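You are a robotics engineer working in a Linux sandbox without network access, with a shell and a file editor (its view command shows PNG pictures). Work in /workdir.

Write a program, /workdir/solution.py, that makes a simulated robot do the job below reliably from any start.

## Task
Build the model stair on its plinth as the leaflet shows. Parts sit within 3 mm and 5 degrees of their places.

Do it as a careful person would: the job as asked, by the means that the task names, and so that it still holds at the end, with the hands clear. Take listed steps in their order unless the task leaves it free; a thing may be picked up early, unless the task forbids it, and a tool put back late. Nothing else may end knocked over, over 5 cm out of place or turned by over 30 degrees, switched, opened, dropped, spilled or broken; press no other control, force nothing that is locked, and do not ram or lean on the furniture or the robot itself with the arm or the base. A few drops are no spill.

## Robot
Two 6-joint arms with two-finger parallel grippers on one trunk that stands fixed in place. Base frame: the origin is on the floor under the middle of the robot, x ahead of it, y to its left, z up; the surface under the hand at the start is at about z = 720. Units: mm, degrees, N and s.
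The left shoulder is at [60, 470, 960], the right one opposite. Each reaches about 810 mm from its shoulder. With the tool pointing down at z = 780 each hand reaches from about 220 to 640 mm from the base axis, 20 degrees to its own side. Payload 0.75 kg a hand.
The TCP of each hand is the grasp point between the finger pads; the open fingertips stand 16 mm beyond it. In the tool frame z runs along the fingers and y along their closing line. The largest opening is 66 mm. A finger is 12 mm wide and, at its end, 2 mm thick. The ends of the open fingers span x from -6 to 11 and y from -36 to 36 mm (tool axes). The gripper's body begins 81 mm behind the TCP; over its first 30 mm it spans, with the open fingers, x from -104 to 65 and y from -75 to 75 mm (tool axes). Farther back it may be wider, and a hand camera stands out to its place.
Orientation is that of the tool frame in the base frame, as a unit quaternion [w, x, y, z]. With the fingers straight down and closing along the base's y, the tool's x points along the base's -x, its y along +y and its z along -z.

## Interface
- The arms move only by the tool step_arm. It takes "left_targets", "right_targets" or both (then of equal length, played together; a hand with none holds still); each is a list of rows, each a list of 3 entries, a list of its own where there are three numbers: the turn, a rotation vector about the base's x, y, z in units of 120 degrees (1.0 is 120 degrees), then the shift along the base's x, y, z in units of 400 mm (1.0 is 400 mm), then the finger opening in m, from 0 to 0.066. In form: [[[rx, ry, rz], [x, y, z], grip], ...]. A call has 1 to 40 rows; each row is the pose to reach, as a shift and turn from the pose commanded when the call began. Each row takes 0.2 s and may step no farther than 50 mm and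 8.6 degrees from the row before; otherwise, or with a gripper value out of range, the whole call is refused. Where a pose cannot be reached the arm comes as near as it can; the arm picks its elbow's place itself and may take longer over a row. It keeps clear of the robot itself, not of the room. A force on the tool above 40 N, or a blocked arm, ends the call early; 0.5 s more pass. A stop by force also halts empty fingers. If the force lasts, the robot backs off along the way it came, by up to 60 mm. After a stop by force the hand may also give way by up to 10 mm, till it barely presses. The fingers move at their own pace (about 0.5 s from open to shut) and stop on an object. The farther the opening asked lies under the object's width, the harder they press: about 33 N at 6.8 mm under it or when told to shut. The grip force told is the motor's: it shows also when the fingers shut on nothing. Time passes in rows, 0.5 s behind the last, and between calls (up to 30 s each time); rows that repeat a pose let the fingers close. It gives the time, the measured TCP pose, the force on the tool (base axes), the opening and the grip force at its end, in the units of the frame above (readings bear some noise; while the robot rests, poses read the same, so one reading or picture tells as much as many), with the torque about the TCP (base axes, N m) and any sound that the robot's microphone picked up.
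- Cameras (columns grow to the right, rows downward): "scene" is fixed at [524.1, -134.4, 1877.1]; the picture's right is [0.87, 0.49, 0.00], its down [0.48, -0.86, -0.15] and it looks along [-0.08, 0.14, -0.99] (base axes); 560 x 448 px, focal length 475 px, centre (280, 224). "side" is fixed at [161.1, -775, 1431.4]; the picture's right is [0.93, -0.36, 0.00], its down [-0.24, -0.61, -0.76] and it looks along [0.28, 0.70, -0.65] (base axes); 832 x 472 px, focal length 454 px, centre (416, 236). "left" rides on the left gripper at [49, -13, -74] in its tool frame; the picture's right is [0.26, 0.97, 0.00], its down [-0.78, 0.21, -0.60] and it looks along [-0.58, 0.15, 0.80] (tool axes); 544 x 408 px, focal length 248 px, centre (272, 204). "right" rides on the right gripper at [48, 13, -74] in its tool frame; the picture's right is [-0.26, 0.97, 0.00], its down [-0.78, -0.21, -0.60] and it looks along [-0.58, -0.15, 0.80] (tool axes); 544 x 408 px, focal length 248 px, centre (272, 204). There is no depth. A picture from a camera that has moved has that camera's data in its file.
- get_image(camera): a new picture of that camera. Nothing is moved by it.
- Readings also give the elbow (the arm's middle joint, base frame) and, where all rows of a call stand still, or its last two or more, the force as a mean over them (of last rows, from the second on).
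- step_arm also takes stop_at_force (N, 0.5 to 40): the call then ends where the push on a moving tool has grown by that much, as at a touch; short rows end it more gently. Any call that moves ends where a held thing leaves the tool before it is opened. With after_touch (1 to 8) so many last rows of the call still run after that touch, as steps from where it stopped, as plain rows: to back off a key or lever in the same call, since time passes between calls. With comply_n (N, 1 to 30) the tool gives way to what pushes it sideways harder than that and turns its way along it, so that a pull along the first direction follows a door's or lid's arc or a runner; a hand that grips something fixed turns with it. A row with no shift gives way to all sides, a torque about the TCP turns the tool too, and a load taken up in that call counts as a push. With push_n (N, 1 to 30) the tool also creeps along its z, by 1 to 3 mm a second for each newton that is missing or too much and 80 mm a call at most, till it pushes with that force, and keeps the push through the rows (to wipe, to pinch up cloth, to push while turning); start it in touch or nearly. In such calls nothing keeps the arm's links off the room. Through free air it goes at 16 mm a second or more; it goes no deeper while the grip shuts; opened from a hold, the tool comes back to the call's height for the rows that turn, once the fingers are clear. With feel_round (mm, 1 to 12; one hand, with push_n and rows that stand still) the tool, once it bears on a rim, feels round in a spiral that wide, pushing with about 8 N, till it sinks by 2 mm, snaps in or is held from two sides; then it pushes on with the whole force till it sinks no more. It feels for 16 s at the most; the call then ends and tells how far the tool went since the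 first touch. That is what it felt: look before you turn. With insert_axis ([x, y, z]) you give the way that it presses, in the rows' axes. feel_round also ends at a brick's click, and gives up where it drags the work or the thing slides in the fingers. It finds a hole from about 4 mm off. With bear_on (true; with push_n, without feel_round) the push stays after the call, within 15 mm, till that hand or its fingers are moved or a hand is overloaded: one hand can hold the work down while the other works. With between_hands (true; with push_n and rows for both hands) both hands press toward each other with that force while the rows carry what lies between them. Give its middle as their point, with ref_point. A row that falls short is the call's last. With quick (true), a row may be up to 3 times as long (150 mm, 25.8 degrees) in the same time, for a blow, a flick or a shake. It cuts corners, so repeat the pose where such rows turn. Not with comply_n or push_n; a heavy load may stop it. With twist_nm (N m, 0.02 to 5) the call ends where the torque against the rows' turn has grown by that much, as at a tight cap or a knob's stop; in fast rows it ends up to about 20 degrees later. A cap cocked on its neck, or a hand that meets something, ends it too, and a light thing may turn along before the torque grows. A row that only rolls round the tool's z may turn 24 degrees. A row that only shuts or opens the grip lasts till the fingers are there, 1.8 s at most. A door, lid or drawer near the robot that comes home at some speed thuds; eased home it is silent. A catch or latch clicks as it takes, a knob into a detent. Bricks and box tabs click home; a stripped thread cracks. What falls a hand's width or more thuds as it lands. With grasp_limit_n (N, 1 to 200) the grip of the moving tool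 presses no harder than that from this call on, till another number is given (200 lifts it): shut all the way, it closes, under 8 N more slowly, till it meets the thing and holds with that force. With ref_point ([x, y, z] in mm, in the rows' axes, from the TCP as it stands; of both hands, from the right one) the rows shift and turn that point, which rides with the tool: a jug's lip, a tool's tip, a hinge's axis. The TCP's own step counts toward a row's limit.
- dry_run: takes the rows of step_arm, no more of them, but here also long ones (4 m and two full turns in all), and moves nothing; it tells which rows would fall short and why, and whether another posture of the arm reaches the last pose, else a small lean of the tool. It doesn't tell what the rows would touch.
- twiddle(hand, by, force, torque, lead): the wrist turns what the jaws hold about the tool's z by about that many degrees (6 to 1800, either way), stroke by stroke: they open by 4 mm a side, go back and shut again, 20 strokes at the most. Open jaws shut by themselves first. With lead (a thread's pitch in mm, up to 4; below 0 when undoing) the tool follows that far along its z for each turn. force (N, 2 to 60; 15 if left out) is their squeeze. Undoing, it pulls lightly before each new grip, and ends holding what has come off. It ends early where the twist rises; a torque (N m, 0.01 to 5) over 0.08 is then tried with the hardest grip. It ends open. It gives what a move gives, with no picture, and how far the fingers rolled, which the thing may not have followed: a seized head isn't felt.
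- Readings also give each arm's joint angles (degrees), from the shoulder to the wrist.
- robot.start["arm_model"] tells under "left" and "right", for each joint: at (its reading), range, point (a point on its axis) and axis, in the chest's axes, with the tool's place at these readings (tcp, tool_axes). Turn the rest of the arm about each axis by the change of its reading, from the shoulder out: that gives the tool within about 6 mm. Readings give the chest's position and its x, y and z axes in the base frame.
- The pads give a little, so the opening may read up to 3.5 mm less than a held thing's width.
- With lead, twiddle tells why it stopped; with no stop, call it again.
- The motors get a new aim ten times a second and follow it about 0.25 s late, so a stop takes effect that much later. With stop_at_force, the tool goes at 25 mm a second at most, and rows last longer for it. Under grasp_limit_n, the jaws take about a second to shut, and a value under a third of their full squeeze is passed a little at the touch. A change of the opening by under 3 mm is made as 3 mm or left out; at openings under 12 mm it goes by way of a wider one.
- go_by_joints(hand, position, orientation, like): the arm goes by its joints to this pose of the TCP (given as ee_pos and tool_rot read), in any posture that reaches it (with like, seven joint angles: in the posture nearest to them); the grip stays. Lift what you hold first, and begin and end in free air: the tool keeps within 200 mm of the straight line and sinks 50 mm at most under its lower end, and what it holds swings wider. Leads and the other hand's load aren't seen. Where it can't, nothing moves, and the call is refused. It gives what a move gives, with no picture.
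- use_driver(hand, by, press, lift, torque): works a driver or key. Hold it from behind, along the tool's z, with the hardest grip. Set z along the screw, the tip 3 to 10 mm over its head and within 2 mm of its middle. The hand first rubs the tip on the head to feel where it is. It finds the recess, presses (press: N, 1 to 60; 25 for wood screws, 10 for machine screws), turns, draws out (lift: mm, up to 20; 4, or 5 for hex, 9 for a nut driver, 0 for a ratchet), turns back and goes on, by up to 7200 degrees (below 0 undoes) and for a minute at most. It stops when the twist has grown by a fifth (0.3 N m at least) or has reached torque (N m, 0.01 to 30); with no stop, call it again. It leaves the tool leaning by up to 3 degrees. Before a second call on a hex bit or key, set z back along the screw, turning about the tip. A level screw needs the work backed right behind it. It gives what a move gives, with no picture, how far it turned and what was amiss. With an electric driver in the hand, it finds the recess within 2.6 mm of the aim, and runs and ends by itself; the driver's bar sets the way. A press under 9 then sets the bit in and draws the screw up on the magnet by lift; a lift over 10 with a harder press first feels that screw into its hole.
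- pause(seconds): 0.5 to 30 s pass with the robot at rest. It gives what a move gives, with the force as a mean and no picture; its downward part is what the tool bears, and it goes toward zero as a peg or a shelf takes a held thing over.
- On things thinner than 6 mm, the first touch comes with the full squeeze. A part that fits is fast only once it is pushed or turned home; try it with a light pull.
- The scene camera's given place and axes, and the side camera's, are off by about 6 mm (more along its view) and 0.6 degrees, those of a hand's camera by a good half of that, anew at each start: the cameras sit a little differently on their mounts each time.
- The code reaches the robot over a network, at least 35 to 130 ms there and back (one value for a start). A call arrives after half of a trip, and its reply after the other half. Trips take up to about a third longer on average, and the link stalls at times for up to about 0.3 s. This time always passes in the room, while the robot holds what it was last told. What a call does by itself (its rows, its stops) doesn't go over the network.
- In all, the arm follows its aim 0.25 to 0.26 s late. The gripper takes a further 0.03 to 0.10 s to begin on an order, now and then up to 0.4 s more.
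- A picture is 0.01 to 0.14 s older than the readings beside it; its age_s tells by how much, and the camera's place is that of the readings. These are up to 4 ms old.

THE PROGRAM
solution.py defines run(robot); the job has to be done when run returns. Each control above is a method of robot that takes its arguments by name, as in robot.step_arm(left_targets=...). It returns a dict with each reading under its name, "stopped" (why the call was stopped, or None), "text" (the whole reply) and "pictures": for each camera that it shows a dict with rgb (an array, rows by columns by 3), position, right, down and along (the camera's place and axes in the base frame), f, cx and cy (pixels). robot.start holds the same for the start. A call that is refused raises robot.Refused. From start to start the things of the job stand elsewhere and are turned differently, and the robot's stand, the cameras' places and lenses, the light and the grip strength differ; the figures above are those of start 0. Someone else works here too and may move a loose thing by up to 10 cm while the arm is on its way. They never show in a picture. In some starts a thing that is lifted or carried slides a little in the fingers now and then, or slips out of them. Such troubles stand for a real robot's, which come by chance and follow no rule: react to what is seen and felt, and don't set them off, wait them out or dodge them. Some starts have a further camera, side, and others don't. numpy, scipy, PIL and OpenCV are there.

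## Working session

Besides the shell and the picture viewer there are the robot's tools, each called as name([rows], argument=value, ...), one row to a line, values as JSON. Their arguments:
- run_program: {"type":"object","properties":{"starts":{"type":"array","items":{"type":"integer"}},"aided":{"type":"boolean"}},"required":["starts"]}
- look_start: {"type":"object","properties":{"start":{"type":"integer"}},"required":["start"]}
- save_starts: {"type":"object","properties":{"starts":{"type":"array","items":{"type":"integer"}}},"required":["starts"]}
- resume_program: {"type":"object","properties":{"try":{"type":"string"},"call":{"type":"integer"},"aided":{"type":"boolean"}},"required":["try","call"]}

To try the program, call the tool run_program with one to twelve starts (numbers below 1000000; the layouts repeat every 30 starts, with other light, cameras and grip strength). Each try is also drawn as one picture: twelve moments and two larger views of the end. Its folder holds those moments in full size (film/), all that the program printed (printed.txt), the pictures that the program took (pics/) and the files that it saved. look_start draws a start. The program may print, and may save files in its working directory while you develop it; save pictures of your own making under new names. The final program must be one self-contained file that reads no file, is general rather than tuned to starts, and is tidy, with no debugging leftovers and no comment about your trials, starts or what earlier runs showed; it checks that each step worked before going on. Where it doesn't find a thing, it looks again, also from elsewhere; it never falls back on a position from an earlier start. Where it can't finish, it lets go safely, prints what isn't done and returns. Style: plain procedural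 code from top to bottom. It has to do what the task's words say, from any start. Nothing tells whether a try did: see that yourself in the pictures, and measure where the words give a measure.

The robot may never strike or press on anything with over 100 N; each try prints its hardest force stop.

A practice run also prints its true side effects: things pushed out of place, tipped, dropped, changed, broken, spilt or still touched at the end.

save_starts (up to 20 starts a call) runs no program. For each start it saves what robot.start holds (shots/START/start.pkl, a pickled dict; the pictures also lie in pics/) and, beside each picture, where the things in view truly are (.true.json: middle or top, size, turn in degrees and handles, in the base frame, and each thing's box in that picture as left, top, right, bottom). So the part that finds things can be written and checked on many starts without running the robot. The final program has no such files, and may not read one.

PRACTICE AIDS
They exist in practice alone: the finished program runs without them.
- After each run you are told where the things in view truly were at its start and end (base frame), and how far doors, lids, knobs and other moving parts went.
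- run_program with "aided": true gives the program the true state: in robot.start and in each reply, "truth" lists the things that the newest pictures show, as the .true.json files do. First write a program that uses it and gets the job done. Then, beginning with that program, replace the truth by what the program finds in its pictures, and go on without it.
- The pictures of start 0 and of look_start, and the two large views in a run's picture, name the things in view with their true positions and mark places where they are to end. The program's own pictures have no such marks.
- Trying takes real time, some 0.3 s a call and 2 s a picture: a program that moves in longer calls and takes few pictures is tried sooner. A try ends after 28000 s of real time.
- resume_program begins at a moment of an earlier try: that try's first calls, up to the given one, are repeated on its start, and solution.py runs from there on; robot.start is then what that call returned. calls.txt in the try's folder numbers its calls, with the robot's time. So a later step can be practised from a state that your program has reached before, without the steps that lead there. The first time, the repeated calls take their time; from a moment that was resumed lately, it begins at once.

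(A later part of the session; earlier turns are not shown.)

```bash
cd /workdir; cat src/e_plan.py
```

```text
# ---------------------------------------------------------------- planning

PARK = np.array([0, -45, 130, 0, 80, 0.0])
STAND = shape(blocks([(-400, 187, -650, 650, 700, 835)] + [(-20, 140, y - 80, y + 80, 835, 900) for y in (-470, 470)],
                     BLACK), step=200)
BACK_OFF = (12, 28, 50)


def pose_of(world, part):
    return part['T'] if part['holder'] is None else tool(world['arms'][part['holder']]) @ part['T']


def other_arm(world, arm):
    return world['arms']['left' if arm['name'] == 'right' else 'right']


def things(world, but=None):
    """The bodies in the room other than the arms, what they hold, and the part but."""
    loose = [part for part in world['parts'] if part is not but and part['holder'] is None and part['T'] is not None]
    return world['fixed'] + world['furniture'] + [(part['kind']['form'], part['T']) for part in loose]


def laden_bodies(world, arm):
    return arm_bodies(arm) + ([(arm['held']['kind']['form'], pose_of(world, arm['held']))] if arm['held'] else [])


def room_at(arm, q, opening, bodies, load=None, enough=30.0):
    """How far the arm keeps from bodies at each of the joint angles q; load is points in the tool frame."""
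    T, (upper, fore) = tool_at(arm, q), limbs_at(arm, q)
    groups = [(carry(T, finger_points(opening)), 0), (carry(T, PALM_SKINS[arm['name']]), 5), (carry(fore, FORE_SKIN), 10),
              (carry(upper, UPPER_SKIN[UPPER_SKIN[:, 2] > 120]), 10)] + ([] if load is None else [(carry(T, load), 0)])
    least = np.full(len(q), float(enough))
    for points, radius in groups:
        live = least > -5
        if live.any():
            least[live] = np.minimum(least[live], room(points[live], radius, bodies, enough))
    return least


def load_of(arm):
    return carry(arm['held']['T'], arm['held']['kind']['skin']) if arm['held'] else None


def inland(points):
    """How far points lie within the bench's edges."""
    return np.minimum(points - BENCH_TOP['low'], BENCH_TOP['high'] - points)[..., :2].min(-1)


def route(world, arm, goal):
    """Joint angles that lead to goal clear of all things and keep a load over the bench, or None."""
    bodies, load = things(world) + laden_bodies(world, other_arm(world, arm)), load_of(arm)
    ends = np.array([arm['q'], goal])
    spots, tight = tool_at(arm, ends), room_at(arm, ends, arm['width'], bodies, load)
    nodes = [ends] + [joints_for(arm, frame(up * EZ) @ spots @ frame(-back * EZ))
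                      for up, back in ((35, 0), (0, 45), (80, 0), (50, 50), (150, 30), (0, 120), (230, 60))]
    mixed = ends[0] + CHANCE.uniform(-0.1, 1.1, (150, 6)) * (ends[1] - ends[0])
    nodes = np.vstack(nodes + [mixed + CHANCE.normal((0, -22, 0, 0, 0, 0), (12, 16, 20, 20, 18, 20), (150, 6)), PARK])
    nodes = nodes[(leeway(nodes) > 0) | (np.arange(len(nodes)) < 2)]

    def clear(q):
        T = tool_at(arm, q)
        far = size(T[:, None, :3, 3] - spots[:, :3, 3])
        over_bench = True if load is None else inland(carry(T, load.mean(0))) > min(inland(carry(spots, load.mean(0))).min() - 10, 80)
        return over_bench & (room_at(arm, q, arm['width'], bodies, load) > np.minimum((tight - 1.5 + 0.22 * far).min(1), 22))

    lengths, checked = size((nodes[:, None] - nodes) * LEVERS) + 60, set()
    for attempt in range(250):
        before, way = dijkstra(lengths, indices=0, return_predecessors=True)[1], [1]
        while way[0] > 0:
            way.insert(0, before[way[0]])
        if way[0] < 0:
            return None
        for a, b in zip(way, way[1:]):
            if (a, b) not in checked:
                line = np.linspace(nodes[a], nodes[b], int(lengths[a, b] / 16) + 2)[1:]
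                if not (clear(line[::-4]).all() and clear(line).all()):
                    lengths[a, b] = lengths[b, a] = np.inf
                    break
                checked.add((a, b))
        else:
            return nodes[way[1:]]
        if attempt == 0:
            lengths[2 + np.flatnonzero(~clear(nodes[2:]))] = np.inf


def opening_for(width, slack):
    return np.clip(width + slack, 14, WIDEST)


def stance_costs(world, arm, part, grasps, widths, poses, slack, leniency=0):
    """For each grasp, the cost of holding the part through poses and of coming and going with open fingers at the last.

    With leniency the fingers may come that much nearer to things than they should."""
    bodies, held = things(world, part), poses[-1] @ grasps
    frames = [held] + [held @ frame(-back * EZ) for back in BACK_OFF[::-1]] + [pose @ grasps for pose in poses[:-1]]
    q = joints_for(arm, np.array(frames))
    free = leeway(q).min(0)
    live = np.flatnonzero((free > -leniency) & (np.abs(q - q[0]).max((0, 2)) < 45))
    least = np.full(len(grasps), 8.0)
    for k in range(len(q)):
        if len(live):
            opening = opening_for(widths[live], slack) if k <= len(BACK_OFF) else widths[live] + 2
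            least[live] = np.minimum(least[live], room_at(arm, q[k, live], opening, bodies, enough=8.0))
            live = live[least[live] > 0.8 - leniency]
    upward = (held @ arm['mount'])[:, 2, 2]
    costs = np.full(len(grasps), np.inf)
    tight = 4 / np.maximum(least, 1) + 3 * np.maximum(1 - least, 0) - 0.5
    costs[live] = (tight + np.maximum(10 - free, 0) / 6 + 2 * np.maximum(upward + 0.55, 0))[live]
    return costs


def way_out(world, part):
    """Poses through which a part is lifted from where it stands, the highest first."""
    rises = np.array([70, 50, 35, 25])
    free = room(carry(frame(np.outer(rises, EZ)) @ part['T'], part['kind']['skin']), 0, things(world, part), 14)
    top = rises[np.flatnonzero(free >= free.max() - 1)[-1]]
    return [frame(rise * EZ) @ part['T'] for rise in (top, 12, 0)]


def by_family(kind, costs):
    """For each grasp the least cost among those that the part's symmetry makes the same, and which of them has it."""
    table = costs.reshape(-1, kind['families'])
    best = table.argmin(0) * kind['families'] + np.arange(kind['families'])
    return np.tile(table.min(0), len(table)), np.tile(best, len(table))


def place_costs(world, arm, part, grasps, widths, leniency=0):
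    """For each grasp the cost of setting the part into its place, and the way that is best for it."""
    table = [extra + stance_costs(world, arm, part, grasps, widths, [part['place'] @ pose for pose in poses], 7, leniency)
             for extra, poses in part['kind']['ways']]
    return np.min(table, 0), np.argmin(table, 0)


def pick_costs(world, arm, part, leniency):
    """For each grasp the cost of picking the part up with it."""
    kind = part['kind']
    return kind['costs'] + stance_costs(world, arm, part, kind['grasps'], kind['widths'], way_out(world, part),
                                        10 - 1.7 * leniency, leniency)


def easiest_pick(world, part, leniency):
    """The hold with which a part is most easily picked up, and its cost."""
    arms, kind = list(world['arms'].values()), part['kind']
    costs = np.array([pick_costs(world, arm, part, leniency) for arm in arms])
    side, best = np.unravel_index(costs.argmin(), costs.shape)
    return (arms[side], kind['grasps'][best], kind['widths'][best], part['T']), costs.min()


def rough_apart(grasps, widths):
    """A guess at how far the two hands keep from each other, for each left grasp and each right one."""
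    radii, balls = np.array([3, 7, 15] * 2 + [24, 24, 24, 28, 15, 30]), []
    for T, width in zip(grasps, widths):
        finger = np.array([(3, 3, 13), (2, 7, -4), (0, 16, -38)]) + np.multiply.outer(width, EY / 2)[:, None]
        palm = np.tile([(0, -52, -97), (0, 0, -97), (0, 52, -97), (-85, 0, -115), (55, 0, -81), (0, 0, -160)], (len(T), 1, 1))
        balls.append(carry(T, np.concatenate([finger, finger * (1, -1, 1), palm], 1)).astype(np.float32))
    return np.min([cdist(balls[0][:, i], balls[1][:, j]) - radii[i] - radii[j] for i in range(12) for j in range(12)], 0)


def hands_apart(first, second):
    """How far two hands keep from each other when one of them comes or goes; each is (arm, grasp, width)."""
    least = 14
    for (arm, grasp, width), (other, take, span) in ((first, second), (second, first)):
        T = take @ frame(np.outer((0, 10, 20, 35, 50), -EZ))
        hand = hand_bodies(arm['name'], grasp, width)
        for points, radius in ((finger_points(span), 0), (finger_points(opening_for(span, 12)), 0), (PALM_SKINS[other['name']], 8)):
            least = min(least, room(carry(T, points), radius, hand, 14).min())
    return least


def meeting(world, giver, taker, part, grasp, take):
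    """A pose of the part, low over the bench, at which one hand can pass it to the other; or None."""
    count = 6000
    spots = CHANCE.uniform((-190, -130, 60), (20, 130, 330), (count, 3)) + world['base'][1, 3] * EY
    poses = frame(spots, Rotation.from_quat(CHANCE.normal(size=(count, 4))).as_matrix()) @ frame(-part['kind']['middle'])
    q = np.array([joints_for(arm, poses @ T @ frame(-back * EZ)) for arm, T in ((giver, grasp), (taker, take))
                  for back in (0, BACK_OFF[-1])])
    free = leeway(q).min(0) - 2 * np.maximum(np.abs(q[::2] - q[1::2]).max((0, 2)) - 25, 0)
    costs = np.maximum(20 - free, 0) / 6 + spots[:, 2] / 60 + size((q[0] - giver['q']) * LEVERS) / 600
    costs += 2 * np.maximum((poses @ take @ taker['mount'])[:, 2, 2] + 0.4, 0)
    best = [k for k in np.argsort(costs) if free[k] > 3][:60]
    if not best:
        return None
    bodies, skin = things(world, part), carry(inverse(grasp), part['kind']['skin'])
    least = np.min([room_at(arm, q[k, best], WIDEST, bodies, skin if k == 0 else None)
                    for k, arm in enumerate((giver, giver, taker, taker))], 0)
    for k in np.array(best)[least > 25]:
        limbs = arm_bodies(dict(giver, q=q[0, k]))[3:]
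        if room_at(taker, q[2:, k], WIDEST, limbs).min() > 15 and room_at(
                giver, q[:2, k], WIDEST, arm_bodies(dict(taker, q=q[2, k]))[3:]).min() > 15:
            return poses[k]


def plan(world, part, leniency=0, whim=0):
    """The cheapest chain of holds that takes a part to its place, and its cost.

    A hold is (arm, grasp, width, the part's pose as it is taken); a part that is in a hand already begins with that.
    Whim is added to the costs at random, so that a new try goes about it differently."""
    kind, holds, firsts, lasts = part['kind'], [], [], []
    grasps, widths, count = kind['grasps'], kind['widths'], len(kind['grasps'])
    for arm in world['arms'].values():
        last = by_family(kind, place_costs(world, arm, part, grasps, widths, leniency)[0])[0] + kind['costs']
        first = np.full(count, np.inf)
        if not part['holder']:
            costs = pick_costs(world, arm, part, leniency) + CHANCE.uniform(0, whim, count)
            best = by_family(kind, costs)[1]
            first[best] = costs[best]
        chosen = [np.argsort(first + last)[:5], CHANCE.permutation(count)[:120]]
        chosen += [np.argsort(costs + CHANCE.uniform(0, 4, count))[:min(200, (costs < np.inf).sum())] for costs in (first, last)]
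        chosen = np.unique(np.concatenate(chosen))
        holds.append([(arm, grasps[k], widths[k], kind['costs'][k]) for k in chosen])
        firsts, lasts = firsts + list(first[chosen]), lasts + list(last[chosen])
        if arm['held'] is part:
            own = kind['turns'] @ inverse(part['T'])
            holds[-1].append((arm, own[0], part['width'], 0))
            firsts.append(0)
            lasts.append(place_costs(world, arm, part, own, np.full(len(own), part['width']), leniency + 2)[0].min())
    apart = rough_apart(*([np.array([hold[k] for hold in side]) for side in holds] for k in (1, 2)))
    lefts, holds = len(holds[0]), holds[0] + holds[1]
    lengths, meetings = np.full((len(holds) + 2,) * 2, np.inf), {}
    lengths[:lefts, lefts:-2] = np.where(apart > 3, 5 + 20 / np.clip(apart, 3, 25), np.inf)
    lengths[:-2, :-2] = np.minimum(lengths, lengths.T)[:-2, :-2] + CHANCE.uniform(0, whim, len(holds)) + [hold[3] for hold in holds]
    lengths[-2, :-2], lengths[:-2, -1] = np.add(firsts, 0.01), np.add(lasts, 0.01)
    for _ in range(120):
        costs, before = dijkstra(lengths, indices=len(holds), return_predecessors=True)
        if costs[-1] == np.inf:
            break
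        chain = [before[-1]]
        while before[chain[0]] < len(holds):
            chain.insert(0, before[chain[0]])
        for a, b in zip(chain, chain[1:]):
            if (a, b) not in meetings:
                fits = hands_apart(holds[a][:3], holds[b][:3]) > 3
                meetings[a, b] = meeting(world, holds[a][0], holds[b][0], part, holds[a][1], holds[b][1]) if fits else None
            if meetings[a, b] is None:
                lengths[a] += 0.1
                lengths[:, b] += 0.1
                lengths[a, b] = np.inf
                break
        else:
            poses = [part['T']] + [meetings[pair] for pair in zip(chain, chain[1:])]
            return [holds[k][:3] + (pose,) for k, pose in zip(chain, poses)], costs[-1]
    return None, np.inf


def resting_place(world, part):
    """A free and handy spot on the bench where the held part can be laid down, or None."""
    arm, kind, count = world['arms'][part['holder']], part['kind'], 3000
    spots, grasp = CHANCE.uniform((-215, -400, 0), (-90, 400, 0), (count, 3)), inverse(part['T'])
    poses = frame(spots) @ spin(EZ, CHANCE.uniform(0, 360, count)) @ kind['rests'][CHANCE.integers(len(kind['rests']), size=count)]
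    poses = poses[leeway(joints_for(arm, poses @ grasp)) > 0][:600]
    if len(poses):
        skins = carry(poses, kind['skin'][::3])
        free = np.minimum(room(skins, 0, [body for body in things(world) if body[0] is not BENCH_TOP], 60), inland(skins).min(1))
        costs = stance_costs(world, arm, part, np.tile(grasp, (len(poses), 1, 1)), np.full(len(poses), part['width']),
                             [frame(40 * EZ) @ poses, poses], 8, 2)
        costs += 150 / np.maximum(free, 0.01) + np.abs(poses[:, 1, 3] - world['base'][1, 3]) / 150 + 2 * (poses[:, 2, 2] < 0.9)
        if costs.min() < 50:
            return poses[costs.argmin()]


def viewpoints(world, arm, points, reach, part=None, crosswise=None, more=()):
    """Joint angles from which the arm's camera has a good view of points, the best first.

    The part does not count as hiding them; the view should run across the line from crosswise; more are further bodies."""
    count, middle = 5000, points.mean(0)
    azimuth, slant, roll, far = CHANCE.uniform((0, 12, 0, reach[0]), (360, 72, 360, reach[1]), (count, 4)).T
    cameras = frame(middle) @ spin(EZ, azimuth) @ spin(EY, 180 - slant) @ spin(EZ, roll) @ frame(np.outer(far, -EZ)) @ spin(EX, -20)
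    q, eyes = joints_for(arm, cameras @ inverse(arm['mount'])), cameras[:, :3, 3]
    costs = np.maximum(12 - leeway(q), 0) / 8 + size((q - arm['q']) * LEVERS) / 1500 + far / 100 + np.abs(slant - 45) / 60
    if crosswise is not None:
        costs += 3 * (unit(eyes - middle) @ unit(crosswise - middle)) ** 2
    best = np.flatnonzero(leeway(q) > 2)
    best = best[np.argsort(costs[best] + CHANCE.uniform(0, 1.5, len(best)))[:160]]
    other = other_arm(world, arm)
    around = things(world, part) + arm_bodies(other) + list(more)
    if len(best):
        best = best[room_at(arm, q[best], WIDEST, things(world) + laden_bodies(world, other) + list(more)) > 24][:60]
    for k in best:
        seen = (points - eyes[k]) @ cameras[k, :3, :3]
        hidden = cast(around + hand_bodies(arm['name'], cameras[k] @ inverse(arm['mount']), WIDEST)[:2], eyes[k], points - eyes[k])
        shown = (np.abs(seen[:, :2]) < seen[:, 2:] * (1, 0.75)).all(1) & (hidden[0] > 1 - 2 / seen[:, 2])
        costs[k] += 6 * (1 - shown.mean())
    return list(q[best[np.argsort(costs[best])]])
```

```bash
cd /workdir; cat src/f_look.py
```

```text
# ---------------------------------------------------------------- looking
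# One Kalman filter holds the errors of both arms and, in its last six places, that of the part in question.

PART = slice(48, 54)
PINCH = np.array([PAD, 0, 12])
FIT_FLOOR = variances(0.12, 0.12, 0.12, 0.06, 0.06, 0.06)
ASTRAY = block_diag(*[np.zeros((18, 18)), variances(1.5, 1.5, 1.5, 0.5, 0.5, 0.5)] * 2, np.zeros((6, 6)))
SLID = block_diag(np.zeros((48, 48)), variances(4, 0.8, 4, 2, 6, 2))
SHIFTED = block_diag(np.zeros((48, 48)), variances(4, 4, 2, 2, 2, 4))
FAIR, GOOD = 0.42, 0.7
LENS = dict(f=248, centre=np.array([271.5, 203.5]), extent=np.array([544, 408]))


def doubt_part(world, *deviations):
    """Takes up a part whose pose is this uncertain: in the tool's axes if it is held, else in the bench's."""
    world['doubt'][PART] = world['doubt'][:, PART] = 0
    world['doubt'][PART, PART] = variances(*deviations)


def hand_view(world, arm):
    picture = world['robot'].get_image(camera=arm['name'])['pictures'][arm['name']]
    arm['q'] = joints_of(inverse(frame(SHOULDERS[arm['name']])) @ camera_of(picture) @ inverse(arm['read_mount']))
    return dict(view_of(picture, tool(arm) @ arm['mount']), arm=arm)


def edges_in(world, view, part=None, M=np.eye(4)):
    """The edges that a view should show of the part, or else of the plinth, the racks and the stair so far, once moved by M."""
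    others = [p for p in world['parts'] if p['T'] is not None and p is not part]
    standing = world['fixed'] + [(p['kind']['form'], p['T']) for p in others if p['done']]
    loose = [(p['kind']['form'], pose_of(world, p)) for p in others if not p['done']]
    screens = [body for arm in world['arms'].values() for body in arm_bodies(arm)[:2 if arm is view.get('arm') else 5]]
    if part is None:
        return sight(view, [(form, M @ T) for form, T in standing], [], screens + [(form, M @ T) for form, T in loose])
    return sight(view, [(part['kind']['form'], M @ pose_of(world, part))], standing + loose, screens, 3.0)


def about_of(part):
    return PINCH if part['holder'] else carry(part['T'], part['kind']['middle'])


def shown_by(world, view, part, errors):
    """The frame of the part, or else of the bench, as the view's camera would see it with those errors."""
    arm, T = view['arm'], np.eye(4) if part is None else motion(errors[..., PART], about_of(part)) @ part['T']
    if part is not None and part['holder']:
        holder = world['arms'][part['holder']]
        T = tool_at(holder, holder['q'], errors[..., holder['span']]) @ T
    return view['T'] @ inverse(tool_at(arm, arm['q'], errors[..., arm['span']]) @ arm['mount']) @ T


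def spread_in(world, view, part, pivot):
    """How the errors move the part or the bench about pivot in a view, and the covariance of that motion."""
    errors = world['errors']
    slopes = gap(shown_by(world, view, part, errors + 0.01 * np.eye(54)), shown_by(world, view, part, errors), pivot).T / 0.01
    return slopes, slopes @ world['doubt'] @ slopes.T + FIT_FLOOR


def correct(world, edges, part, pose):
    """Corrects all beliefs by edges that were drawn for the part, or else the bench, at a pose that nearly fits their view."""
    view, errors, pivot = edges['view'], world['errors'], edges['points'].mean(0)
    slopes, spread = spread_in(world, view, part, pivot)
    mean = gap(shown_by(world, view, part, errors), pose, pivot)
    x, left, match = settle([edges], pivot, spread, widths=(1.3, 0.8), mean=mean)
    shot(view, edges, motion(x, pivot), part and part['name'], match, x - mean, left, spread)  #D
    if match < FAIR:
        return
    gain, fitted, e = world['doubt'] @ slopes.T @ np.linalg.inv(spread), motion(x, pivot) @ pose, errors
    for _ in range(3):
        e = errors + gain @ (gap(fitted, shown_by(world, view, part, e), pivot) + slopes @ (e - errors))
    errors[:] = e
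    world['doubt'] -= gain @ (spread - left) @ gain.T
    world['doubt'] = (world['doubt'] + world['doubt'].T) / 2
    if part is not None:
        part['T'] = motion(errors[PART], about_of(part)) @ part['T']
        errors[PART] = 0


def locate(world, views, part=None, enough=GOOD):
    """Fits the part, or else the standing things, to the hands' views and corrects all beliefs.

    Where they don't match well enough it searches more widely. Gives how well they match, or None if they should not show."""
    for view in views:
        view['T'] = tool(view['arm']) @ view['arm']['mount']
    sets = [edges for edges in (edges_in(world, view, part) for view in views) if edges['weight'].sum() > 8]
    if not sets:
        return None
    pivot, doubt, best = np.vstack([edges['points'] for edges in sets]).mean(0), world['doubt'], None
    for wider, enough in ((0, enough), (1, FAIR + 0.1), (7, 0))[:2 if part is None else 3]:
        world['doubt'] = doubt + wider * (ASTRAY if part is None else SLID if part['holder'] else SHIFTED)
        spread = np.mean([spread_in(world, edges['view'], part, pivot)[1] for edges in sets], 0)
        M = motion(seek(sets, pivot, spread)[0], pivot)
        moved = [edges_in(world, edges['view'], part, M) for edges in sets]
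        moved = [edges for edges in moved if edges['weight'].sum() > 8]
        match = settle(moved, pivot, spread, widths=(1.3, 0.8))[2] if moved else 0
        if best is None or match > max(best[0] + 0.07, FAIR):
            best = match, M, moved, world['doubt']
        if wider: log('   wider', part and part['name'], best[0], match, gap(M, np.eye(4), pivot))  #D
        if best[0] > enough:
            break
    match, M, moved, world['doubt'] = best
    pose = M if part is None else M @ pose_of(world, part)
    for edges in moved:
        correct(world, edges, part, pose)
    return match


def look(world, arms, part=None, enough=GOOD):
    """Takes a picture with each of the arms and finds in them the standing things, then the part; gives the last match."""
    views = [hand_view(world, arm) for arm in arms]
    matches = [locate(world, [view], None, enough) for view in views]
    return matches[0] if part is None else locate(world, views, part, enough)


def telling(world, arm, part, pivot):
    """The information that the arm's picture would give on the part's shift and turn about pivot, relative to the stair."""
    view = dict(LENS, T=tool(arm) @ arm['mount'], arm=arm)
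    spread = FIT_FLOOR
    for edges, known in ((edges_in(world, view, part), variances(50, 50, 50, 50, 50, 50)),
                         (edges_in(world, view), variances(0.6, 0.6, 0.6, 0.2, 0.2, 0.2))):
        slopes = slopes_of(view, edges['points'], edges['across'], pivot)[edges['sure']]
        spread = spread + np.linalg.inv(np.linalg.inv(known) + slopes.T @ slopes / 6)
    return np.linalg.inv(spread)


def watch_post(world, part, pose, last):
    """Joint angles from which the free hand best sees the held part at pose, on its way to last; the best first."""
    arm, kind = world['arms'][part['holder']], part['kind']
    watcher, grasp = other_arm(world, arm), inverse(part['T'])
    there = dict(arm, q=joints_for(arm, pose @ grasp))
    swept = [body for back in (0, BACK_OFF[-1]) for body in arm_bodies(dict(arm, q=joints_for(arm, last @ grasp @ frame(-back * EZ))))]
    feet = carry(pose, kind['feet'])
    points = np.vstack([carry(pose, kind['skin'][::len(kind['skin']) // 24])] + [feet] * 4)
    span, pivot = size(np.ptp(points, axis=0)), feet.mean(0)
    posts = viewpoints(world, watcher, points, (100 + span / 4, 240 + span / 4), part, None, swept)[:14]
    known = np.linalg.inv(variances(3, 3, 3, 3, 3, 3))
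    known += telling(dict(world, arms={arm['name']: there, watcher['name']: watcher}), there, part, pivot) / 4
    levers = np.vstack([np.c_[np.eye(3), np.radians(np.cross(foot - pivot, np.eye(3)))] for foot in feet])
    blurs = []
    for q in posts:
        eye = dict(watcher, q=q, width=WIDEST)
        total = known + telling(dict(world, arms={arm['name']: there, watcher['name']: eye}), eye, part, pivot)
        blurs.append(np.sqrt(np.trace(levers @ np.linalg.inv(total) @ levers.T) / len(feet)))
    log('  posts', np.array(blurs))  #D
    return [posts[k] for k in np.argsort(blurs + 0.01 * np.arange(len(posts)))]


def fit_mount(start, arm):
    """Finds how a camera sits on its hand from the outline of the fingers in its picture."""
    view = view_of(start['pictures'][arm['name']], arm['mount'])
    edges = sight(view, [(BLADES[side], frame(side * arm['width'] / 2 * EY)) for side in (1, -1)], [])
    edges, pivot = some(edges, edges['sure'] & (edges['points'][:, 2] > -31)), arm['mount'][:3, 3]
    x, _, match = seek([edges], pivot, variances(4, 4, 4, 0.3, 0.3, 0.3), grid((12, 1.5), (9, 1.5), (12, 1.5), 0, 0, 0))
    log('mount', arm['name'], x, match)  #D
    if match > 0.4:
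        arm['mount'] = inverse(motion(x, pivot)) @ arm['mount']


def scene_view(world):
    picture = world['robot'].get_image(camera='scene')['pictures']['scene']
    return view_of(picture, world.get('scene', camera_of(picture)))


def fit_bench(world):
    """Finds the plinth and the racks in the scene camera's picture, and sets the bench frame by them."""
    view = scene_view(world)
    camera, base = view['T'], frame((-520, 0, -720))
    for spread, trials in ((variances(60, 60, 6, 0.4, 0.4, 2), grid((200, 8), (240, 8), 0, 0, 0, (4, 4))),
                           (variances(4, 4, 6, 0.4, 0.4, 1), None)):
        edges = sight(dict(view, T=base @ camera), world['fixed'], [(p['kind']['form'], p['T']) for p in world['parts'] if p['racked']])
        x, _, match = seek([edges], np.zeros(3), spread, trials)
        shot(edges['view'], edges, motion(x), 'bench', match, x, _, spread)  #D
        base = inverse(motion(x)) @ base
    world['scene'] = base @ camera
    origin = inverse(base)[:3, 3]
    world['base'] = spin(EZ, turn_of(base)[2]) @ frame((-origin[0], -origin[1], -origin[2]))
    for name, arm in world['arms'].items():
        arm['base'] = world['base'] @ frame(SHOULDERS[name])
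    world['furniture'] = [(BENCH_TOP, np.eye(4)), (STAND, world['base'])]
    return match > 0.2


def fit_leaflet(world, view):
    """Finds the leaflet, which stands behind the plinth, by its outline."""
    guess = frame((150, 220, 0))
    edges = sight(view, [(LEAFLET, guess)], [])
    edges = some(edges, carry(inverse(guess), edges['points']) @ (260, 0, -150) < 100)
    x, _, match = seek([edges], guess[:3, 3], variances(50, 90, 2, 0.3, 0.3, 10), grid((100, 8), (220, 8), 0, 0, 0, (28, 4)))
    shot(view, edges, motion(x, guess[:3, 3]), 'leaflet', match, x, _, _)  #D
    world['furniture'].append((LEAFLET, motion(x, guess[:3, 3]) @ guess))


def traces_of(world, view, part):
    """Where a view has the part's colour, and where it has that colour though nothing known would give it."""
    width, height = view['extent']
    pixels = np.stack(np.meshgrid(np.arange(0.5, width, 2), np.arange(0.5, height, 2)), -1)
    rays, eye = rays_of(view, pixels.reshape(-1, 2)), view['T'][:3, 3]
    arms = [body for arm in world['arms'].values() for body in arm_bodies(arm)[:2 if arm is view.get('arm') else 5]]
    reach, stuff, _ = cast(things(world, part) + arms, eye, rays)
    ground = eye + rays * reach[:, None]
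    stuff[(np.abs(ground[:, :2] - (20, 0)) > (320, 620)).any(1)] = BLACK
    stuff = cv2.resize(stuff.reshape(pixels.shape[:2]).astype(np.uint8), (width, height), interpolation=cv2.INTER_NEAREST)
    rgb = cv2.GaussianBlur(view['rgb'].astype(np.float32), (0, 0), 0.7)
    if (stuff == BENCH).mean() > 0.05:
        rgb *= np.array([127, 126, 123]) / np.median(rgb[stuff == BENCH], axis=0)
    bright, yellow = rgb.mean(2), (rgb[..., 1] - rgb[..., 2]) / (rgb.mean(2) + 10)
    if part['kind']['stuff'] == OAK:
        like = np.clip((yellow - 0.2) / 0.12, 0, 1)
    else:
        like = np.clip((bright - 140) / 35, 0, 1) * (np.abs(yellow) < 0.1)
    known = cv2.dilate(np.isin(stuff, (part['kind']['stuff'], BLACK, PAPER)).astype(np.uint8), np.ones((5, 5)))
    return like.astype(np.float32), (like * (1 - known)).astype(np.float32), ground.reshape(*pixels.shape[:2], 3)


def draped(world, part, T):
    """The pose in which the part would come to rest on what lies under it, if let down from above T."""
    kind = part['kind']
    middle, reach = carry(T, kind['middle']), size(kind['middle'] - kind['form']['low']) + 4
    plan_view = np.stack(np.meshgrid(*[np.arange(-reach, reach, 2)] * 2, indexing='ij'), -1)
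    rays = np.c_[plan_view.reshape(-1, 2), np.full(plan_view.size // 2, -1e5)]
    heights = 1e5 * (1 - cast(things(world, part), middle * (1, 1, 0) + 1e5 * EZ, rays)[0]).reshape(plan_view.shape[:2])
    tilts = grid(0, 0, 0, (45, 3), (45, 3), 0)
    poses = motion(tilts, middle) @ T
    points = carry(poses, kind['skin'])
    cells = np.clip(np.round((points - middle + reach)[..., :2] / 2).astype(int), 0, len(heights) - 1)
    lifts = (heights[cells[..., 0], cells[..., 1]] - points[..., 2]).max(1)
    best = (lifts + 0.04 * size(tilts)).argmin()
    return frame(lifts[best] * EZ) @ poses[best]


def candidates(world, view, part, near=None, count=5):
    """Poses in which the part may lie in a view, the best first, each with its score; near is (point, distance)."""
    kind, (like, new, ground) = part['kind'], traces_of(world, view, part)
    weights = new[::2, ::2] ** 2 * (1 if near is None else size((ground - near[0])[..., :2]) < near[1])
    if weights.sum() < 2:
        return []
    inner = CHANCE.uniform(kind['form']['low'], kind['form']['high'], (600, 3))
    inner, colour, found = inner[depth_in(kind['form'], inner) > 0.5][:50], 0.3 * like + 0.7 * new, []
    for rest in part['rests']:
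        points = carry(rest, inner)
        seeds = ground.reshape(-1, 3)[CHANCE.choice(weights.size, 6000, p=(weights / weights.sum()).ravel())]
        poses = frame(seeds) @ spin(EZ, CHANCE.uniform(0, 360, 6000)) @ frame(-CHANCE.choice(points, 6000) * (1, 1, 0))
        for step in (4, 2, 0):
            pixels = project(view, carry(poses, points))[0]
            scores, best = sampled(colour, pixels).mean(1), []
            left = scores.copy()
            for _ in range(4 * count if step else count):
                best.append(left.argmax())
                left[size(pixels - pixels[best[-1]]).mean(1) < 0.15 * size(np.ptp(pixels[best[-1]], axis=0))] -= 1
            scores, poses = scores[best], poses[best]
            if step:
                jitter = motion(CHANCE.normal(size=(60, 6)) * step * (1, 1, 0, 0, 0, 1))
                poses = np.vstack([poses, (poses[:, None] @ jitter).reshape(-1, 4, 4)])
        found += [(score, pose @ rest) for score, pose in zip(scores, poses) if score > 0.25]
    found = [T for _, T in sorted(found, key=lambda entry: -entry[0])[:2 * count]]
    found += [motion(180 * np.eye(6)[5], carry(T, kind['middle'])) @ T for T in found[:len(part['rests'])]]
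    results, kept, yaw = [], part['T'], 12 if size(kind['middle'] - kind['form']['low']) < 35 else 3
    for T in found:
        eye, seen_at = view['T'][:3, 3], carry(T, kind['middle'])
        along = (carry(draped(world, part, T), kind['middle'])[2] - eye[2]) / (seen_at[2] - eye[2])
        T = draped(world, part, frame((seen_at - eye) * (along - 1)) @ T)
        tilt = 0.5 + 0.3 * np.degrees(np.arccos(min(1, (part['rests'][:, 2, :3] @ T[2, :3]).max())))
        for spread in (variances(5, 5, 1 + tilt / 2, tilt, tilt, yaw), variances(1.5, 1.5, 1, tilt, tilt, 2)):
            part['T'] = T
            edges, pivot, match = edges_in(world, view, part), carry(T, kind['middle']), 0
            if len(edges['points']) > 5:
                x, _, match = seek([edges], pivot, spread)
                T = motion(x, pivot) @ T
        if match and edges['rim'].any() and 'arm' in view:
            match *= 0.6 + 0.5 * settle([some(edges, edges['rim'])], pivot, FIT_FLOOR, x, (0.8,), x)[2]
        results.append((match * sampled(colour, project(view, carry(T[None], inner))[0]).mean(), T))
    part['T'] = kept
    return sorted(results, key=lambda entry: -entry[0])
```

```bash
cd /workdir; cat src/g_job.py; cat devhook.py dev.py lg.sh build.py
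```

```text
# ---------------------------------------------------------------- handling the parts

IN_HAND = (1, 0.3, 1, 0.8, 1.5, 0.8)


def travel(world, arm, *goals):
    """Takes an arm to the first of these sets of joint angles that it can get to, round whatever is in the way."""
    for goal in (goals * 2)[:3]:
        path = route(world, arm, goal)
        log('travel', arm['name'], goal.round(0), None if path is None else len(path))  #D
        if path is not None:
            arm['sag'], arm['play'] = 0.5 * arm['sag'], 0.8 * arm['play']
            arrived = drive(world, arm, path, 0.8)
            learn(arm, goal if arrived else arm['q'])
            return arrived
    return False


def park(world, arm):
    return np.abs(arm['q'] - PARK).max() < 8 or travel(world, arm, PARK)


def steer(world, arm, T, within):
    """Brings the tool to T, again and again until the fingertips are within that many mm of their place."""
    for _ in range(3):
        if size(carry(tool(arm), PINCH) - carry(T, PINCH)) < within:
            break
        if not glide(world, arm, T):
            return False
    return True


def back_away(world, arm):
    return glide(world, arm, tool(arm) @ frame(-BACK_OFF[-1] * EZ), pace=0.25)


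def let_go(world, part, T):
    """Opens the hand that holds the part, which is then taken to be at T, and draws it back."""
    arm = world['arms'][part['holder']]
    part.update(T=T, holder=None, last=T[:3, 3])
    arm['held'] = None
    set_fingers(world, arm, opening_for(part['width'], 7))
    back_away(world, arm)
    set_fingers(world, arm, opening_for(part['width'], 20))


def calibrate(world, arm):
    """Looks at the plinth and the racks from several sides until the arm's errors are known."""
    side, good = 1 if arm['name'] == 'left' else -1, 0
    for spot in ((-60, 200, 10), (0, 0, 30), (-60, 200, 10), (0, 280, 20), (0, 60, 20), (-100, 300, 10), (0, 100, 20)):
        points = np.multiply(spot, (1, side, 1)) + np.array(corners_of(-70, 70, -90, 90, 20, 20))
        far, last = ((230, 300), tool(arm)[:3, 3]) if good else ((330, 380), None)
        if good < 4 and travel(world, arm, *viewpoints(world, arm, points, far, crosswise=last)):
            good += (look(world, [arm]) or 0) > FAIR
    log('calibrated', arm['name'], good, arm['errors'])  #D
    return park(world, arm) and good > 1


def face(world, points, far, part=None, crosswise=None):
    """Brings an empty hand's camera to where it sees points well from about that far; gives the arm, or None."""
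    for arm in sorted(world['arms'].values(), key=lambda arm: size(arm['base'][:3, 3] - points.mean(0))):
        park(world, other_arm(world, arm))
        if travel(world, arm, *viewpoints(world, arm, points, (far, far + 90), part, crosswise)):
            set_fingers(world, arm, WIDEST)
            return arm


def close_up(world, part, crosswise=None):
    points = carry(part['T'], part['kind']['skin'][::4])
    return face(world, points, 130 + size(np.ptp(points, axis=0)) / 3, part, crosswise)


def steady_view(world, arm):
    """A hand's view, with the camera's frame corrected by the standing things in it."""
    view = hand_view(world, arm)
    locate(world, [view])
    return dict(view, T=tool(arm) @ arm['mount'])


def inspect(world, part, T):
    """Looks closely for the part near the pose T; one that has fallen must be seen alike from a second side."""
    part['T'], kind = T, part['kind']
    arm = close_up(world, part)
    view = arm and steady_view(world, arm)
    found = view and candidates(world, view, part, (carry(T, kind['middle']), size(kind['middle'] - kind['form']['low']) + 25))
    log('inspect', part['name'], found and np.array([f[0] for f in found[:6]]), found and gap(found[0][1], np.eye(4), found[0][1][:3, 3])[3:], found and found[0][1][:3, 3])  #D
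    if found and found[0][0] > 0.25:
        part['T'], loose = found[0][1], 0.5 if len(part['rests']) == 1 else 3
        doubt_part(world, 1.5, 1.5, loose, 2 * loose, 2 * loose, 2)
        locate(world, [view], part)
        arm = loose > 1 and close_up(world, part, view['T'][:3, 3])
        if not arm or (look(world, [arm], part) or 0) > FAIR:
            return True
    part['T'] = None
    return False


def find(world, part):
    """Finds a loose part: where it was, else by the scene camera, else by looking all over the bench with the hands."""
    if part['T'] is not None and inspect(world, part, part['T']):
        return True
    for arm in world['arms'].values():
        park(world, arm)
    found = candidates(world, scene_view(world), part, count=3)
    log('scene', part['name'], [(round(f[0], 2), f[1][:3, 3].round()) for f in found[:4]])  #D
    if any(inspect(world, part, T) for score, T in found[:2] if score > 0.1):
        return True
    part['rests'] = part['kind']['rests']
    spots = sorted(grid((110, 110), (420, 210), 0, 0, 0, 0)[:, :3] - 50 * EX, key=lambda spot: size(spot - part['last']))
    for spot in [part['last'] * (1, 1, 0.3)] + spots[:9]:
        arm = face(world, spot + np.array(corners_of(-80, 80, -80, 80, 10, 10)), 260)
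        found = candidates(world, steady_view(world, arm), part, count=3) if arm else []
        log('sweep', part['name'], spot, [(round(f[0], 2), f[1][:3, 3].round()) for f in found[:4]])  #D
        if found and found[0][0] > 0.2 and inspect(world, part, found[0][1]):
            return True
    return False


def close_on(world, part, arm, grasp, width):
    """Brings open fingers round the part, looking on the way, and shuts them. Gives the part's pose in the hand, or None."""
    if not part['holder']:
        park(world, other_arm(world, arm))
    planned, others = pose_of(world, part), things(world, part)
    slack = next((s for s in (10, 7) if room(carry(planned @ grasp, finger_points(width + s))[None], 0, others) > 0.7), 5)
    set_fingers(world, arm, opening_for(width, slack))
    if not travel(world, arm, joints_for(arm, planned @ grasp @ frame(-BACK_OFF[-1] * EZ))) or part['T'] is None:
        return None
    doubt_part(world, *(IN_HAND if part['holder'] else (0.5, 0.5, 0.3, 0.5, 0.5, 0.6)))
    for back, within in ((22, 1.5), (12, 1.5), (0, 1.2)):
        match = look(world, [arm], part, GOOD if back > 12 else FAIR) if back else None
        unseen = match is not None and match < 0.3 and not part['racked']
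        if unseen or not steer(world, arm, pose_of(world, part) @ grasp @ frame(-back * EZ), within) or part['T'] is None:
            back_away(world, arm)
            return None
    log('  seen', part['name'], gap(pose_of(world, part), planned))  #D
    pose = pose_of(world, part)
    set_fingers(world, arm, 0)
    log('  closed', arm['width'], 'for', width, 'tool moved', gap(tool(arm), pose @ grasp))  #D
    part['racked'] = False
    if not max(0.8, width - 4.5) < arm['width'] < width + 2:
        set_fingers(world, arm, opening_for(width, slack))
        back_away(world, arm)
        return None
    slide = gap(inverse(tool(arm)) @ pose, inverse(grasp), PINCH)
    return motion(slide * (1, 0, 1, 0, 1, 0), PINCH) @ inverse(grasp)


def take(world, part, hold):
    """Picks the part up or takes it from the other hand."""
    arm, grasp, width, pose = hold
    giver, given = world['arms'].get(part['holder']), part.get('width')
    if giver and not (park(world, arm) and part['holder'] and travel(world, giver, joints_for(giver, pose @ inverse(part['T'])))):
        return False
    rise = 0 if giver else way_out(world, part)[0][2, 3] - part['T'][2, 3]
    T = close_on(world, part, arm, grasp, width)
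    if T is None:
        return False
    part.update(T=T, holder=arm['name'], width=width)
    arm['held'] = part
    if giver:
        giver['held'] = None
        set_fingers(world, giver, opening_for(given, 12))
        back_away(world, giver)
    else:
        glide(world, arm, frame(rise * EZ) @ tool(arm), 0.15)
    if part['holder']:
        doubt_part(world, *IN_HAND)
        match = look(world, [arm], part)
        log('  in hand', match, gap(part['T'], inverse(grasp), PINCH), arm['width'])  #D
    return part['holder'] is not None


def set_down(world, part):
    """Lays the held part on a free spot of the bench."""
    arm, pose = world['arms'][part['holder']], resting_place(world, part)
    log('SET DOWN', part['name'], None if pose is None else (pose[:3, 3], turn_of(pose)))  #D
    if pose is None:
        return False
    goal = pose @ inverse(part['T'])
    park(world, other_arm(world, arm))
    if not (travel(world, arm, joints_for(arm, frame(40 * EZ) @ goal)) and glide(world, arm, frame(-2 * EZ) @ goal, 0.1, True)):
        return False
    let_go(world, part, pose)
    if pose[2, 2] < 0.9:
        part['rests'] = part['kind']['rests']
    return True


def height_over(world, part, pose):
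    """How far the highest of the part's feet is above where it would be at pose."""
    return (carry(pose_of(world, part), part['kind']['feet']) - carry(pose, part['kind']['feet']))[:, 2].max()


def lower_in(world, part, eyes, above, goal):
    """Lowers the held part through above to goal in short steps; where it is held up, it slides about, bearing lightly."""
    arm, aside, stuck, top = eyes[0], np.zeros(3), 0, above[2, 3] - goal[2, 3]
    height = held_up = height_over(world, part, goal)

    def aim(level):
        return frame(aside) @ motion(gap(above, goal) * level / top, goal[:3, 3]) @ goal @ inverse(part['T'])

    for _ in range(45):
        step = 7 if stuck == 0 else 4 if stuck % 5 else -3
        if not glide(world, arm, aim(max(height - step, -2.5)), 0.06, True):
            return False
        if stuck % 3 == 0:
            world['doubt'][PART, PART] += variances(0.4, 0.1, 0.4, 0.3, 0.7, 0.3)
            look(world, eyes, part, FAIR + 0.05)
        before, height = height, height_over(world, part, goal)
        log('  lower', before, '->', height, 'off', gap(pose_of(world, part), goal), 'aside', aside[:2])  #D
        if stuck == 0 or height < held_up - 2.5:
            held_up, stuck = height, int(height > before - step / 2)
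        else:
            stuck += 1
            aside = CHANCE.normal(size=3) * min(0.06 * stuck, 0.7) * (1, 1, 0)
        if height < (2.6 if stuck else 1):
            return True
        if stuck > 20:
            break
    glide(world, arm, aim(top))
    return False


def seated(world, part, eyes):
    """Looks whether a part that was let go sits in its place; where that isn't clear, again from other sides."""
    for enough in (0.5, 0.45, 0.35):
        part['T'] = part['place']
        doubt_part(world, 0.6, 0.6, 1, 0.7, 0.7, 0.7)
        match = (look(world, eyes, part) if eyes else None) or 0
        off = gap(part['T'], part['place'], carry(part['place'], part['kind']['middle']))
        log('PUT', part['name'], match, off)  #D
        if match > enough and size(off[:3]) < 2.2 and size(off[3:]) < 3.5:
            part['T'] = part['place']
            return True
        part['racked'] = match > 0.5
        if enough > 0.35:
            eyes = [arm for arm in [close_up(world, part, tool(eyes[-1])[:3, 3] if eyes else None)] if arm]
    if not part['racked']:
        part.update(T=None, rests=part['kind']['rests'])
    return False


def put(world, part, leniency):
    """Sets the held part into its place, watched by the other hand, and lets go."""
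    arm, kind = world['arms'][part['holder']], part['kind']
    watcher, widths = other_arm(world, arm), np.full(len(kind['turns']), part['width'])
    costs, ways = place_costs(world, arm, part, kind['turns'] @ inverse(part['T']), widths, leniency + 2)
    part['T'] = part['T'] @ inverse(kind['turns'][costs.argmin()])
    first, *between, above, goal = [part['place'] @ pose for pose in kind['ways'][ways[costs.argmin()]][1]]
    if not (park(world, watcher) and part['holder'] and travel(world, arm, joints_for(arm, first @ inverse(part['T'])))):
        return False
    posts = watch_post(world, part, above, goal)
    set_fingers(world, watcher, WIDEST)
    eyes = [arm, watcher] if travel(world, watcher, *posts) else [arm]
    if not part['holder']:
        return False
    doubt_part(world, *IN_HAND)
    for pose in between + [frame(8 * EZ) @ above, above]:
        match = look(world, eyes, part)
        log('  at', match, gap(pose_of(world, part), part['place']))  #D
        if (match or 0) < 0.3 or not glide(world, arm, pose @ inverse(part['T']), 0.1):
            return False
    if not lower_in(world, part, eyes, above, goal):
        if part['holder']:
            glide(world, arm, first @ inverse(part['T']))
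        return False
    let_go(world, part, part['place'])
    return seated(world, part, eyes)


def choose_among_twins(world, part):
    """Of the loose parts that are just like this one, gives it the one that is easiest to bring."""
    twins = [p for p in world['parts'] if p['kind'] is part['kind'] and not (p['done'] or p['racked'] or p['T'] is None)]
    if len(twins) > 1:
        best = min(twins, key=lambda twin: plan(dict(world, parts=[p for p in world['parts'] if p is not twin]),
                                                dict(twin, place=part['place']))[1])
        for key in ('T', 'last', 'rests'):
            part[key], best[key] = best[key], part[key]


def build_in(world, part):
    """Does whatever it takes to get one part into its place."""
    choose_among_twins(world, part)
    setbacks, was_lost = 0, False
    while setbacks < 9 and not part['done']:
        if not (part['holder'] or part['racked'] or find(world, part)):
            setbacks += 4
            continue
        for leniency in (0, 1.5, 3):
            holds, cost = plan(world, part, leniency, min(setbacks, 3))
            if holds:
                break
        log('PLAN', part['name'], setbacks, leniency, cost, holds and ' -> '.join(h[0]['name'] + ' ' + desc(h[1]) for h in holds))  #D
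        if not holds or (part['holder'] and setbacks // 1 in (3, 6)):
            part['racked'] = False
            setbacks += 1 if part['holder'] and set_down(world, part) else 3
        elif part['holder'] and len(holds) == 1:
            part['done'] = put(world, part, leniency)
            setbacks += 1
        else:
            setbacks += 0.125 if take(world, part, holds[bool(part['holder'])]) else 1
    return part['done']


def clear_early(world, part):
    """Moves a loose part to a handier spot if the stair would be in the way of picking it up when its turn comes."""
    for leniency in (0, 1.5, 3, 3):
        turn_comes = [p['name'] for p in world['parts']].index(part['name'])
        later = [dict(p, T=p['place']) for p in world['parts'][:turn_comes]] + world['parts'][turn_comes:]
        if part['T'] is None or easiest_pick(dict(world, parts=later), part, 0)[1] < 6 or not find(world, part):
            return
        hold, cost = easiest_pick(world, part, leniency)
        log('EARLY', part['name'], leniency, cost, hold[0]['name'], desc(hold[1]))  #D
        if cost < np.inf and take(world, part, hold):
            any(set_down(world, part) for _ in range(3) if part['holder'])


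def survey(world):
    """Parks the arms, finds the bench and the loose parts, and calibrates both arms."""
    for arm in world['arms'].values():
        fit_mount(world['robot'].start, arm)
        set_aim(world, arm, world['robot'].start)
        drive(world, arm, [PARK], 0.8)
    if not any(fit_bench(world) for _ in range(3)):
        return False
    view = scene_view(world)
    fit_leaflet(world, view)
    for part in world['parts']:
        if part['T'] is None:
            found = candidates(world, view, part, count=3)
            part['T'] = found[0][1] if found and found[0][0] > 0.15 else None
            log('survey', part['name'], np.array([f[0] for f in found]), found and (found[0][1][:3, 3], turn_of(found[0][1])))  #D
    return all([calibrate(world, arm) for arm in world['arms'].values()])


def new_world(robot):
    errors = np.zeros(54)
    arms = {name: new_arm(robot.start, name, errors, slice(24 * k, 24 * k + 24)) for k, name in enumerate(SHOULDERS)}
    return dict(robot=robot, errors=errors, doubt=block_diag(ARM_DOUBT, ARM_DOUBT, np.eye(6)), parts=parts_list(),
                arms=arms, fixed=[(form, np.eye(4)) for form in [PLINTH] + RACKS])


def run(robot):
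    world = new_world(robot)
    if survey(world):
        for part in world['parts'][-3:]:
            clear_early(world, part)
        for part in world['parts']:
            if not (part['done'] or build_in(world, part)):
                break
        for arm in world['arms'].values():
            any(set_down(world, arm['held']) for _ in range(3) if arm['held'])
        for arm in world['arms'].values():
            park(world, arm)
    missing = [part['name'] for part in world['parts'] if not part['done']]
    print('Not done: ' + ', '.join(missing) if missing else 'The stair is built.')
# development helpers (not part of the final program)
import pickle,time,os
from PIL import Image
np.set_printoptions(precision=2,suppress=True,linewidth=200)
DEV=dict(f=None,calls=0,clock=0,shots=0,trace=[],t0=time.time(),save=True,quiet=False)
def log(*a):
    if DEV['quiet']: return
    a=[round(float(x),2) if isinstance(x,(float,np.floating)) else x for x in a]
    print('[%d %.0f|%.0f]'%(DEV['calls'],DEV['clock'],time.time()-DEV['t0']),*a,file=DEV['f'],flush=True)
def trace(*a): DEV['trace'].append((DEV['calls'],)+a)
def overlay(view,sets,scale=2,crop=None,M=None):
    im=cv2.resize(np.ascontiguousarray(view['rgb']),None,fx=scale,fy=scale,interpolation=cv2.INTER_CUBIC)
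    for e in sets:
        if not len(e['points']): continue
        e=dict(e,view=view)
        px,across,off,match,con=cross_sections(e,np.eye(4) if M is None else M,3)
        pl,m=peaks_of(off,match,con); g=(m*np.exp(-.5*(pl/.8)**2)).max(1)
        for p,gg,su in zip(px,g,e['sure']):
            q=(p+.5)*scale-.5
            if np.abs(q).max()<5000: cv2.circle(im,(int(q[0]*16),int(q[1]*16)),14 if su else 9,((0,255,0) if su else (0,200,255)) if gg>.3 else (255,0,255) if su else (255,150,0),-1,cv2.LINE_AA,4)
    if crop: im=im[int(crop[1]*scale):int(crop[3]*scale),int(crop[0]*scale):int(crop[2]*scale)]
    return im
def shot(view,edges,M,name,quality,x,left,spread):
    if DEV['quiet']: return
    DEV['shots']+=1;n=DEV['shots'];who=view['arm']['name'] if 'arm' in view else 'scene'
    log('   #%d'%n,who,name,'n',len(edges['points']),'q',quality,'x',x,'sd',np.sqrt(np.diag(left)).round(2))
    if DEV['save']:
        os.makedirs('dbg',exist_ok=True)
        pickle.dump(dict(png=cv2.imencode('.jpg',view['rgb'],[cv2.IMWRITE_JPEG_QUALITY,96,cv2.IMWRITE_JPEG_SAMPLING_FACTOR,cv2.IMWRITE_JPEG_SAMPLING_FACTOR_444])[1],f=view['f'],centre=view['centre'],T=view['T'],M=M,name=name,who=who,q=quality,
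            poses=DEV['poses']() if 'poses' in DEV else None,
            edges={k:(v.astype(np.float32) if v.dtype==float else v) for k,v in edges.items() if k!='view'}),open('dbg/%d.pkl'%n,'wb'))
class Proxy:
    def __init__(s,r): s.r=r;s.start=r.start
    def __getattr__(s,n):
        def f(**k):
            DEV['calls']+=1;o=getattr(s.r,n)(**k);DEV['clock']=o.get('clock',DEV['clock']);return o
        return f
def keep_state(world,tag):
    w={k:v for k,v in world.items() if k not in('robot','fixed','furniture','parts','arms')}
    w['parts']=[{k:v for k,v in p.items() if k not in('kind','place')} for p in world['parts']]
    w['arms']={n:dict(a,held=a['held'] and a['held']['name']) for n,a in world['arms'].items()}
    w['leaflet']=world['furniture'][2][1];w['calls']=DEV['calls']
    os.makedirs('st',exist_ok=True);pickle.dump(w,open('st/%s.pkl'%tag.replace(' ','_'),'wb'));pickle.dump(DEV['trace'],open('trace.pkl','wb'))
    log('STATE',tag,'call',DEV['calls'])
def load_state(world,path):
    w=pickle.load(open(path,'rb'))
    for p,s in zip(world['parts'],w.pop('parts')): p.update(s)
    arms=w.pop('arms');leaf=w.pop('leaflet');DEV['calls']=w.pop('calls');world.update(w)
    for n,a in arms.items():
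        a['errors']=world['errors'][a['span']];a['held']=next((p for p in world['parts'] if p['name']==a['held']),None)
    world['arms']=arms;world['furniture']=[(BENCH_TOP,np.eye(4)),(STAND,world['base']),(LEAFLET,leaf)]
_new_world,_survey,_build_in,_run=new_world,survey,build_in,run
class Enough(Exception): pass
def new_world(robot):
    DEV['f']=open('log.txt','w');DEV['t0']=time.time()
    if RESUME:
        world=dict(parts=parts_list(),fixed=[(f,np.eye(4)) for f in [PLINTH]+RACKS]);load_state(world,RESUME)
    else: world=_new_world(robot)
    world['robot']=Proxy(robot);DEV['world']=world
    DEV['poses']=lambda:{p['name']:(pose_of(world,p),p['done'],p['holder']) for p in world['parts'] if p['T'] is not None}|{n:(tool(a),a['width'],a['q']) for n,a in world['arms'].items()}
    return world
def survey(world): return bool(RESUME) or _survey(world)
def build_in(world,part):
    keep_state(world,part['name'])
    if [p['name'] for p in world['parts']].index(part['name'])>LAST: raise Enough
    return _build_in(world,part)
def run(robot):
    try: _run(robot);log('FINISHED',[p['name'] for p in DEV['world']['parts'] if not p['done']])
    except Enough: pass
    finally: pickle.dump(DEV['trace'],open('trace.pkl','wb'))
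def desc(g): return 'at %s dir %s cl %s'%(carry(g,[PAD,0,13]).round(0),g[:3,2].round(1),g[:3,1].round(0))
import sys,pickle,glob,time
sys.path.insert(0,'/workdir')
from mont import mont
RESUME=None;LAST=99
for _f in sorted(glob.glob('/workdir/src/*.py'))+['/workdir/devhook.py']: exec(compile(open(_f).read(),_f,'exec'),globals())
DEV['save']=False
def load_shot(run,n):
    d=pickle.load(open(glob.glob('/workdir/runs/%s*/dbg/%d.pkl'%(run,n))[0],'rb'))
    v=view_of(dict(rgb=cv2.imdecode(d['png'],1),f=d['f'],cx=d['centre'][0]+.5,cy=d['centre'][1]+.5),d['T'])
    d['view']=v;d['edges']={k:(x.astype(float) if x.dtype==np.float32 else x) for k,x in d['edges'].items()};d['edges']['view']=v
    return d
def world_at(run,d,tag=None):
    """world as at a shot (arms at their believed tool poses)"""
    world=dict(parts=parts_list(),fixed=[(f,np.eye(4)) for f in [PLINTH]+RACKS])
    load_state(world,sorted(glob.glob('/workdir/runs/%s*/st/%s.pkl'%(run,tag or '*')))[0])
    P=d['poses']
    for n,a in world['arms'].items():
        a['width']=P[n][1];a['q']=joints_for(a,P[n][0]);a['held']=None
    for p in world['parts']:
        p['T']=None
        if p['name'] in P:
            T,p['done'],p['holder']=P[p['name']]
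            p['T']=T if not p['holder'] else inverse(P[p['holder']][0])@T
            if p['holder']: world['arms'][p['holder']]['held']=p
    return world
#!/bin/bash
# lg.sh RUN [from-pattern] : log without the fit lines
f=$(ls -d /workdir/runs/$1*/ | head -1)log.txt
sed -n "/${2:-.}/,\$p" $f | grep -v -E '^\S+ \S+ +#[0-9]+ |wider None' | sed -E 's/ +/ /g; s/\[ /[/g' | cut -c1-${W:-150}
# usage: build.py final | build.py [last_part_index] [state file]
import sys,glob
text='\n\n'.join(open(f).read() for f in sorted(glob.glob('/workdir/src/*.py')))
if sys.argv[1:2]==['final']:
    text=''.join(l for l in text.splitlines(True) if not l.rstrip().endswith('#D'))
else:
    text+='\n\n'+open('/workdir/devhook.py').read()+'\nLAST=%s\nRESUME=%r\n'%(sys.argv[1] if sys.argv[1:] else 99,glob.glob('/workdir/runs/%s*/st/%s.pkl'%tuple(sys.argv[2:4]))[0] if sys.argv[2:] else None)
    if sys.argv[2:]:
        import pickle;print('resume at call',pickle.load(open(glob.glob('/workdir/runs/%s*/st/%s.pkl'%tuple(sys.argv[2:4]))[0],'rb'))['calls'])
open('/workdir/solution.py','w').write(text);compile(text,'solution.py','exec');print(text.count('\n'),'lines')
```

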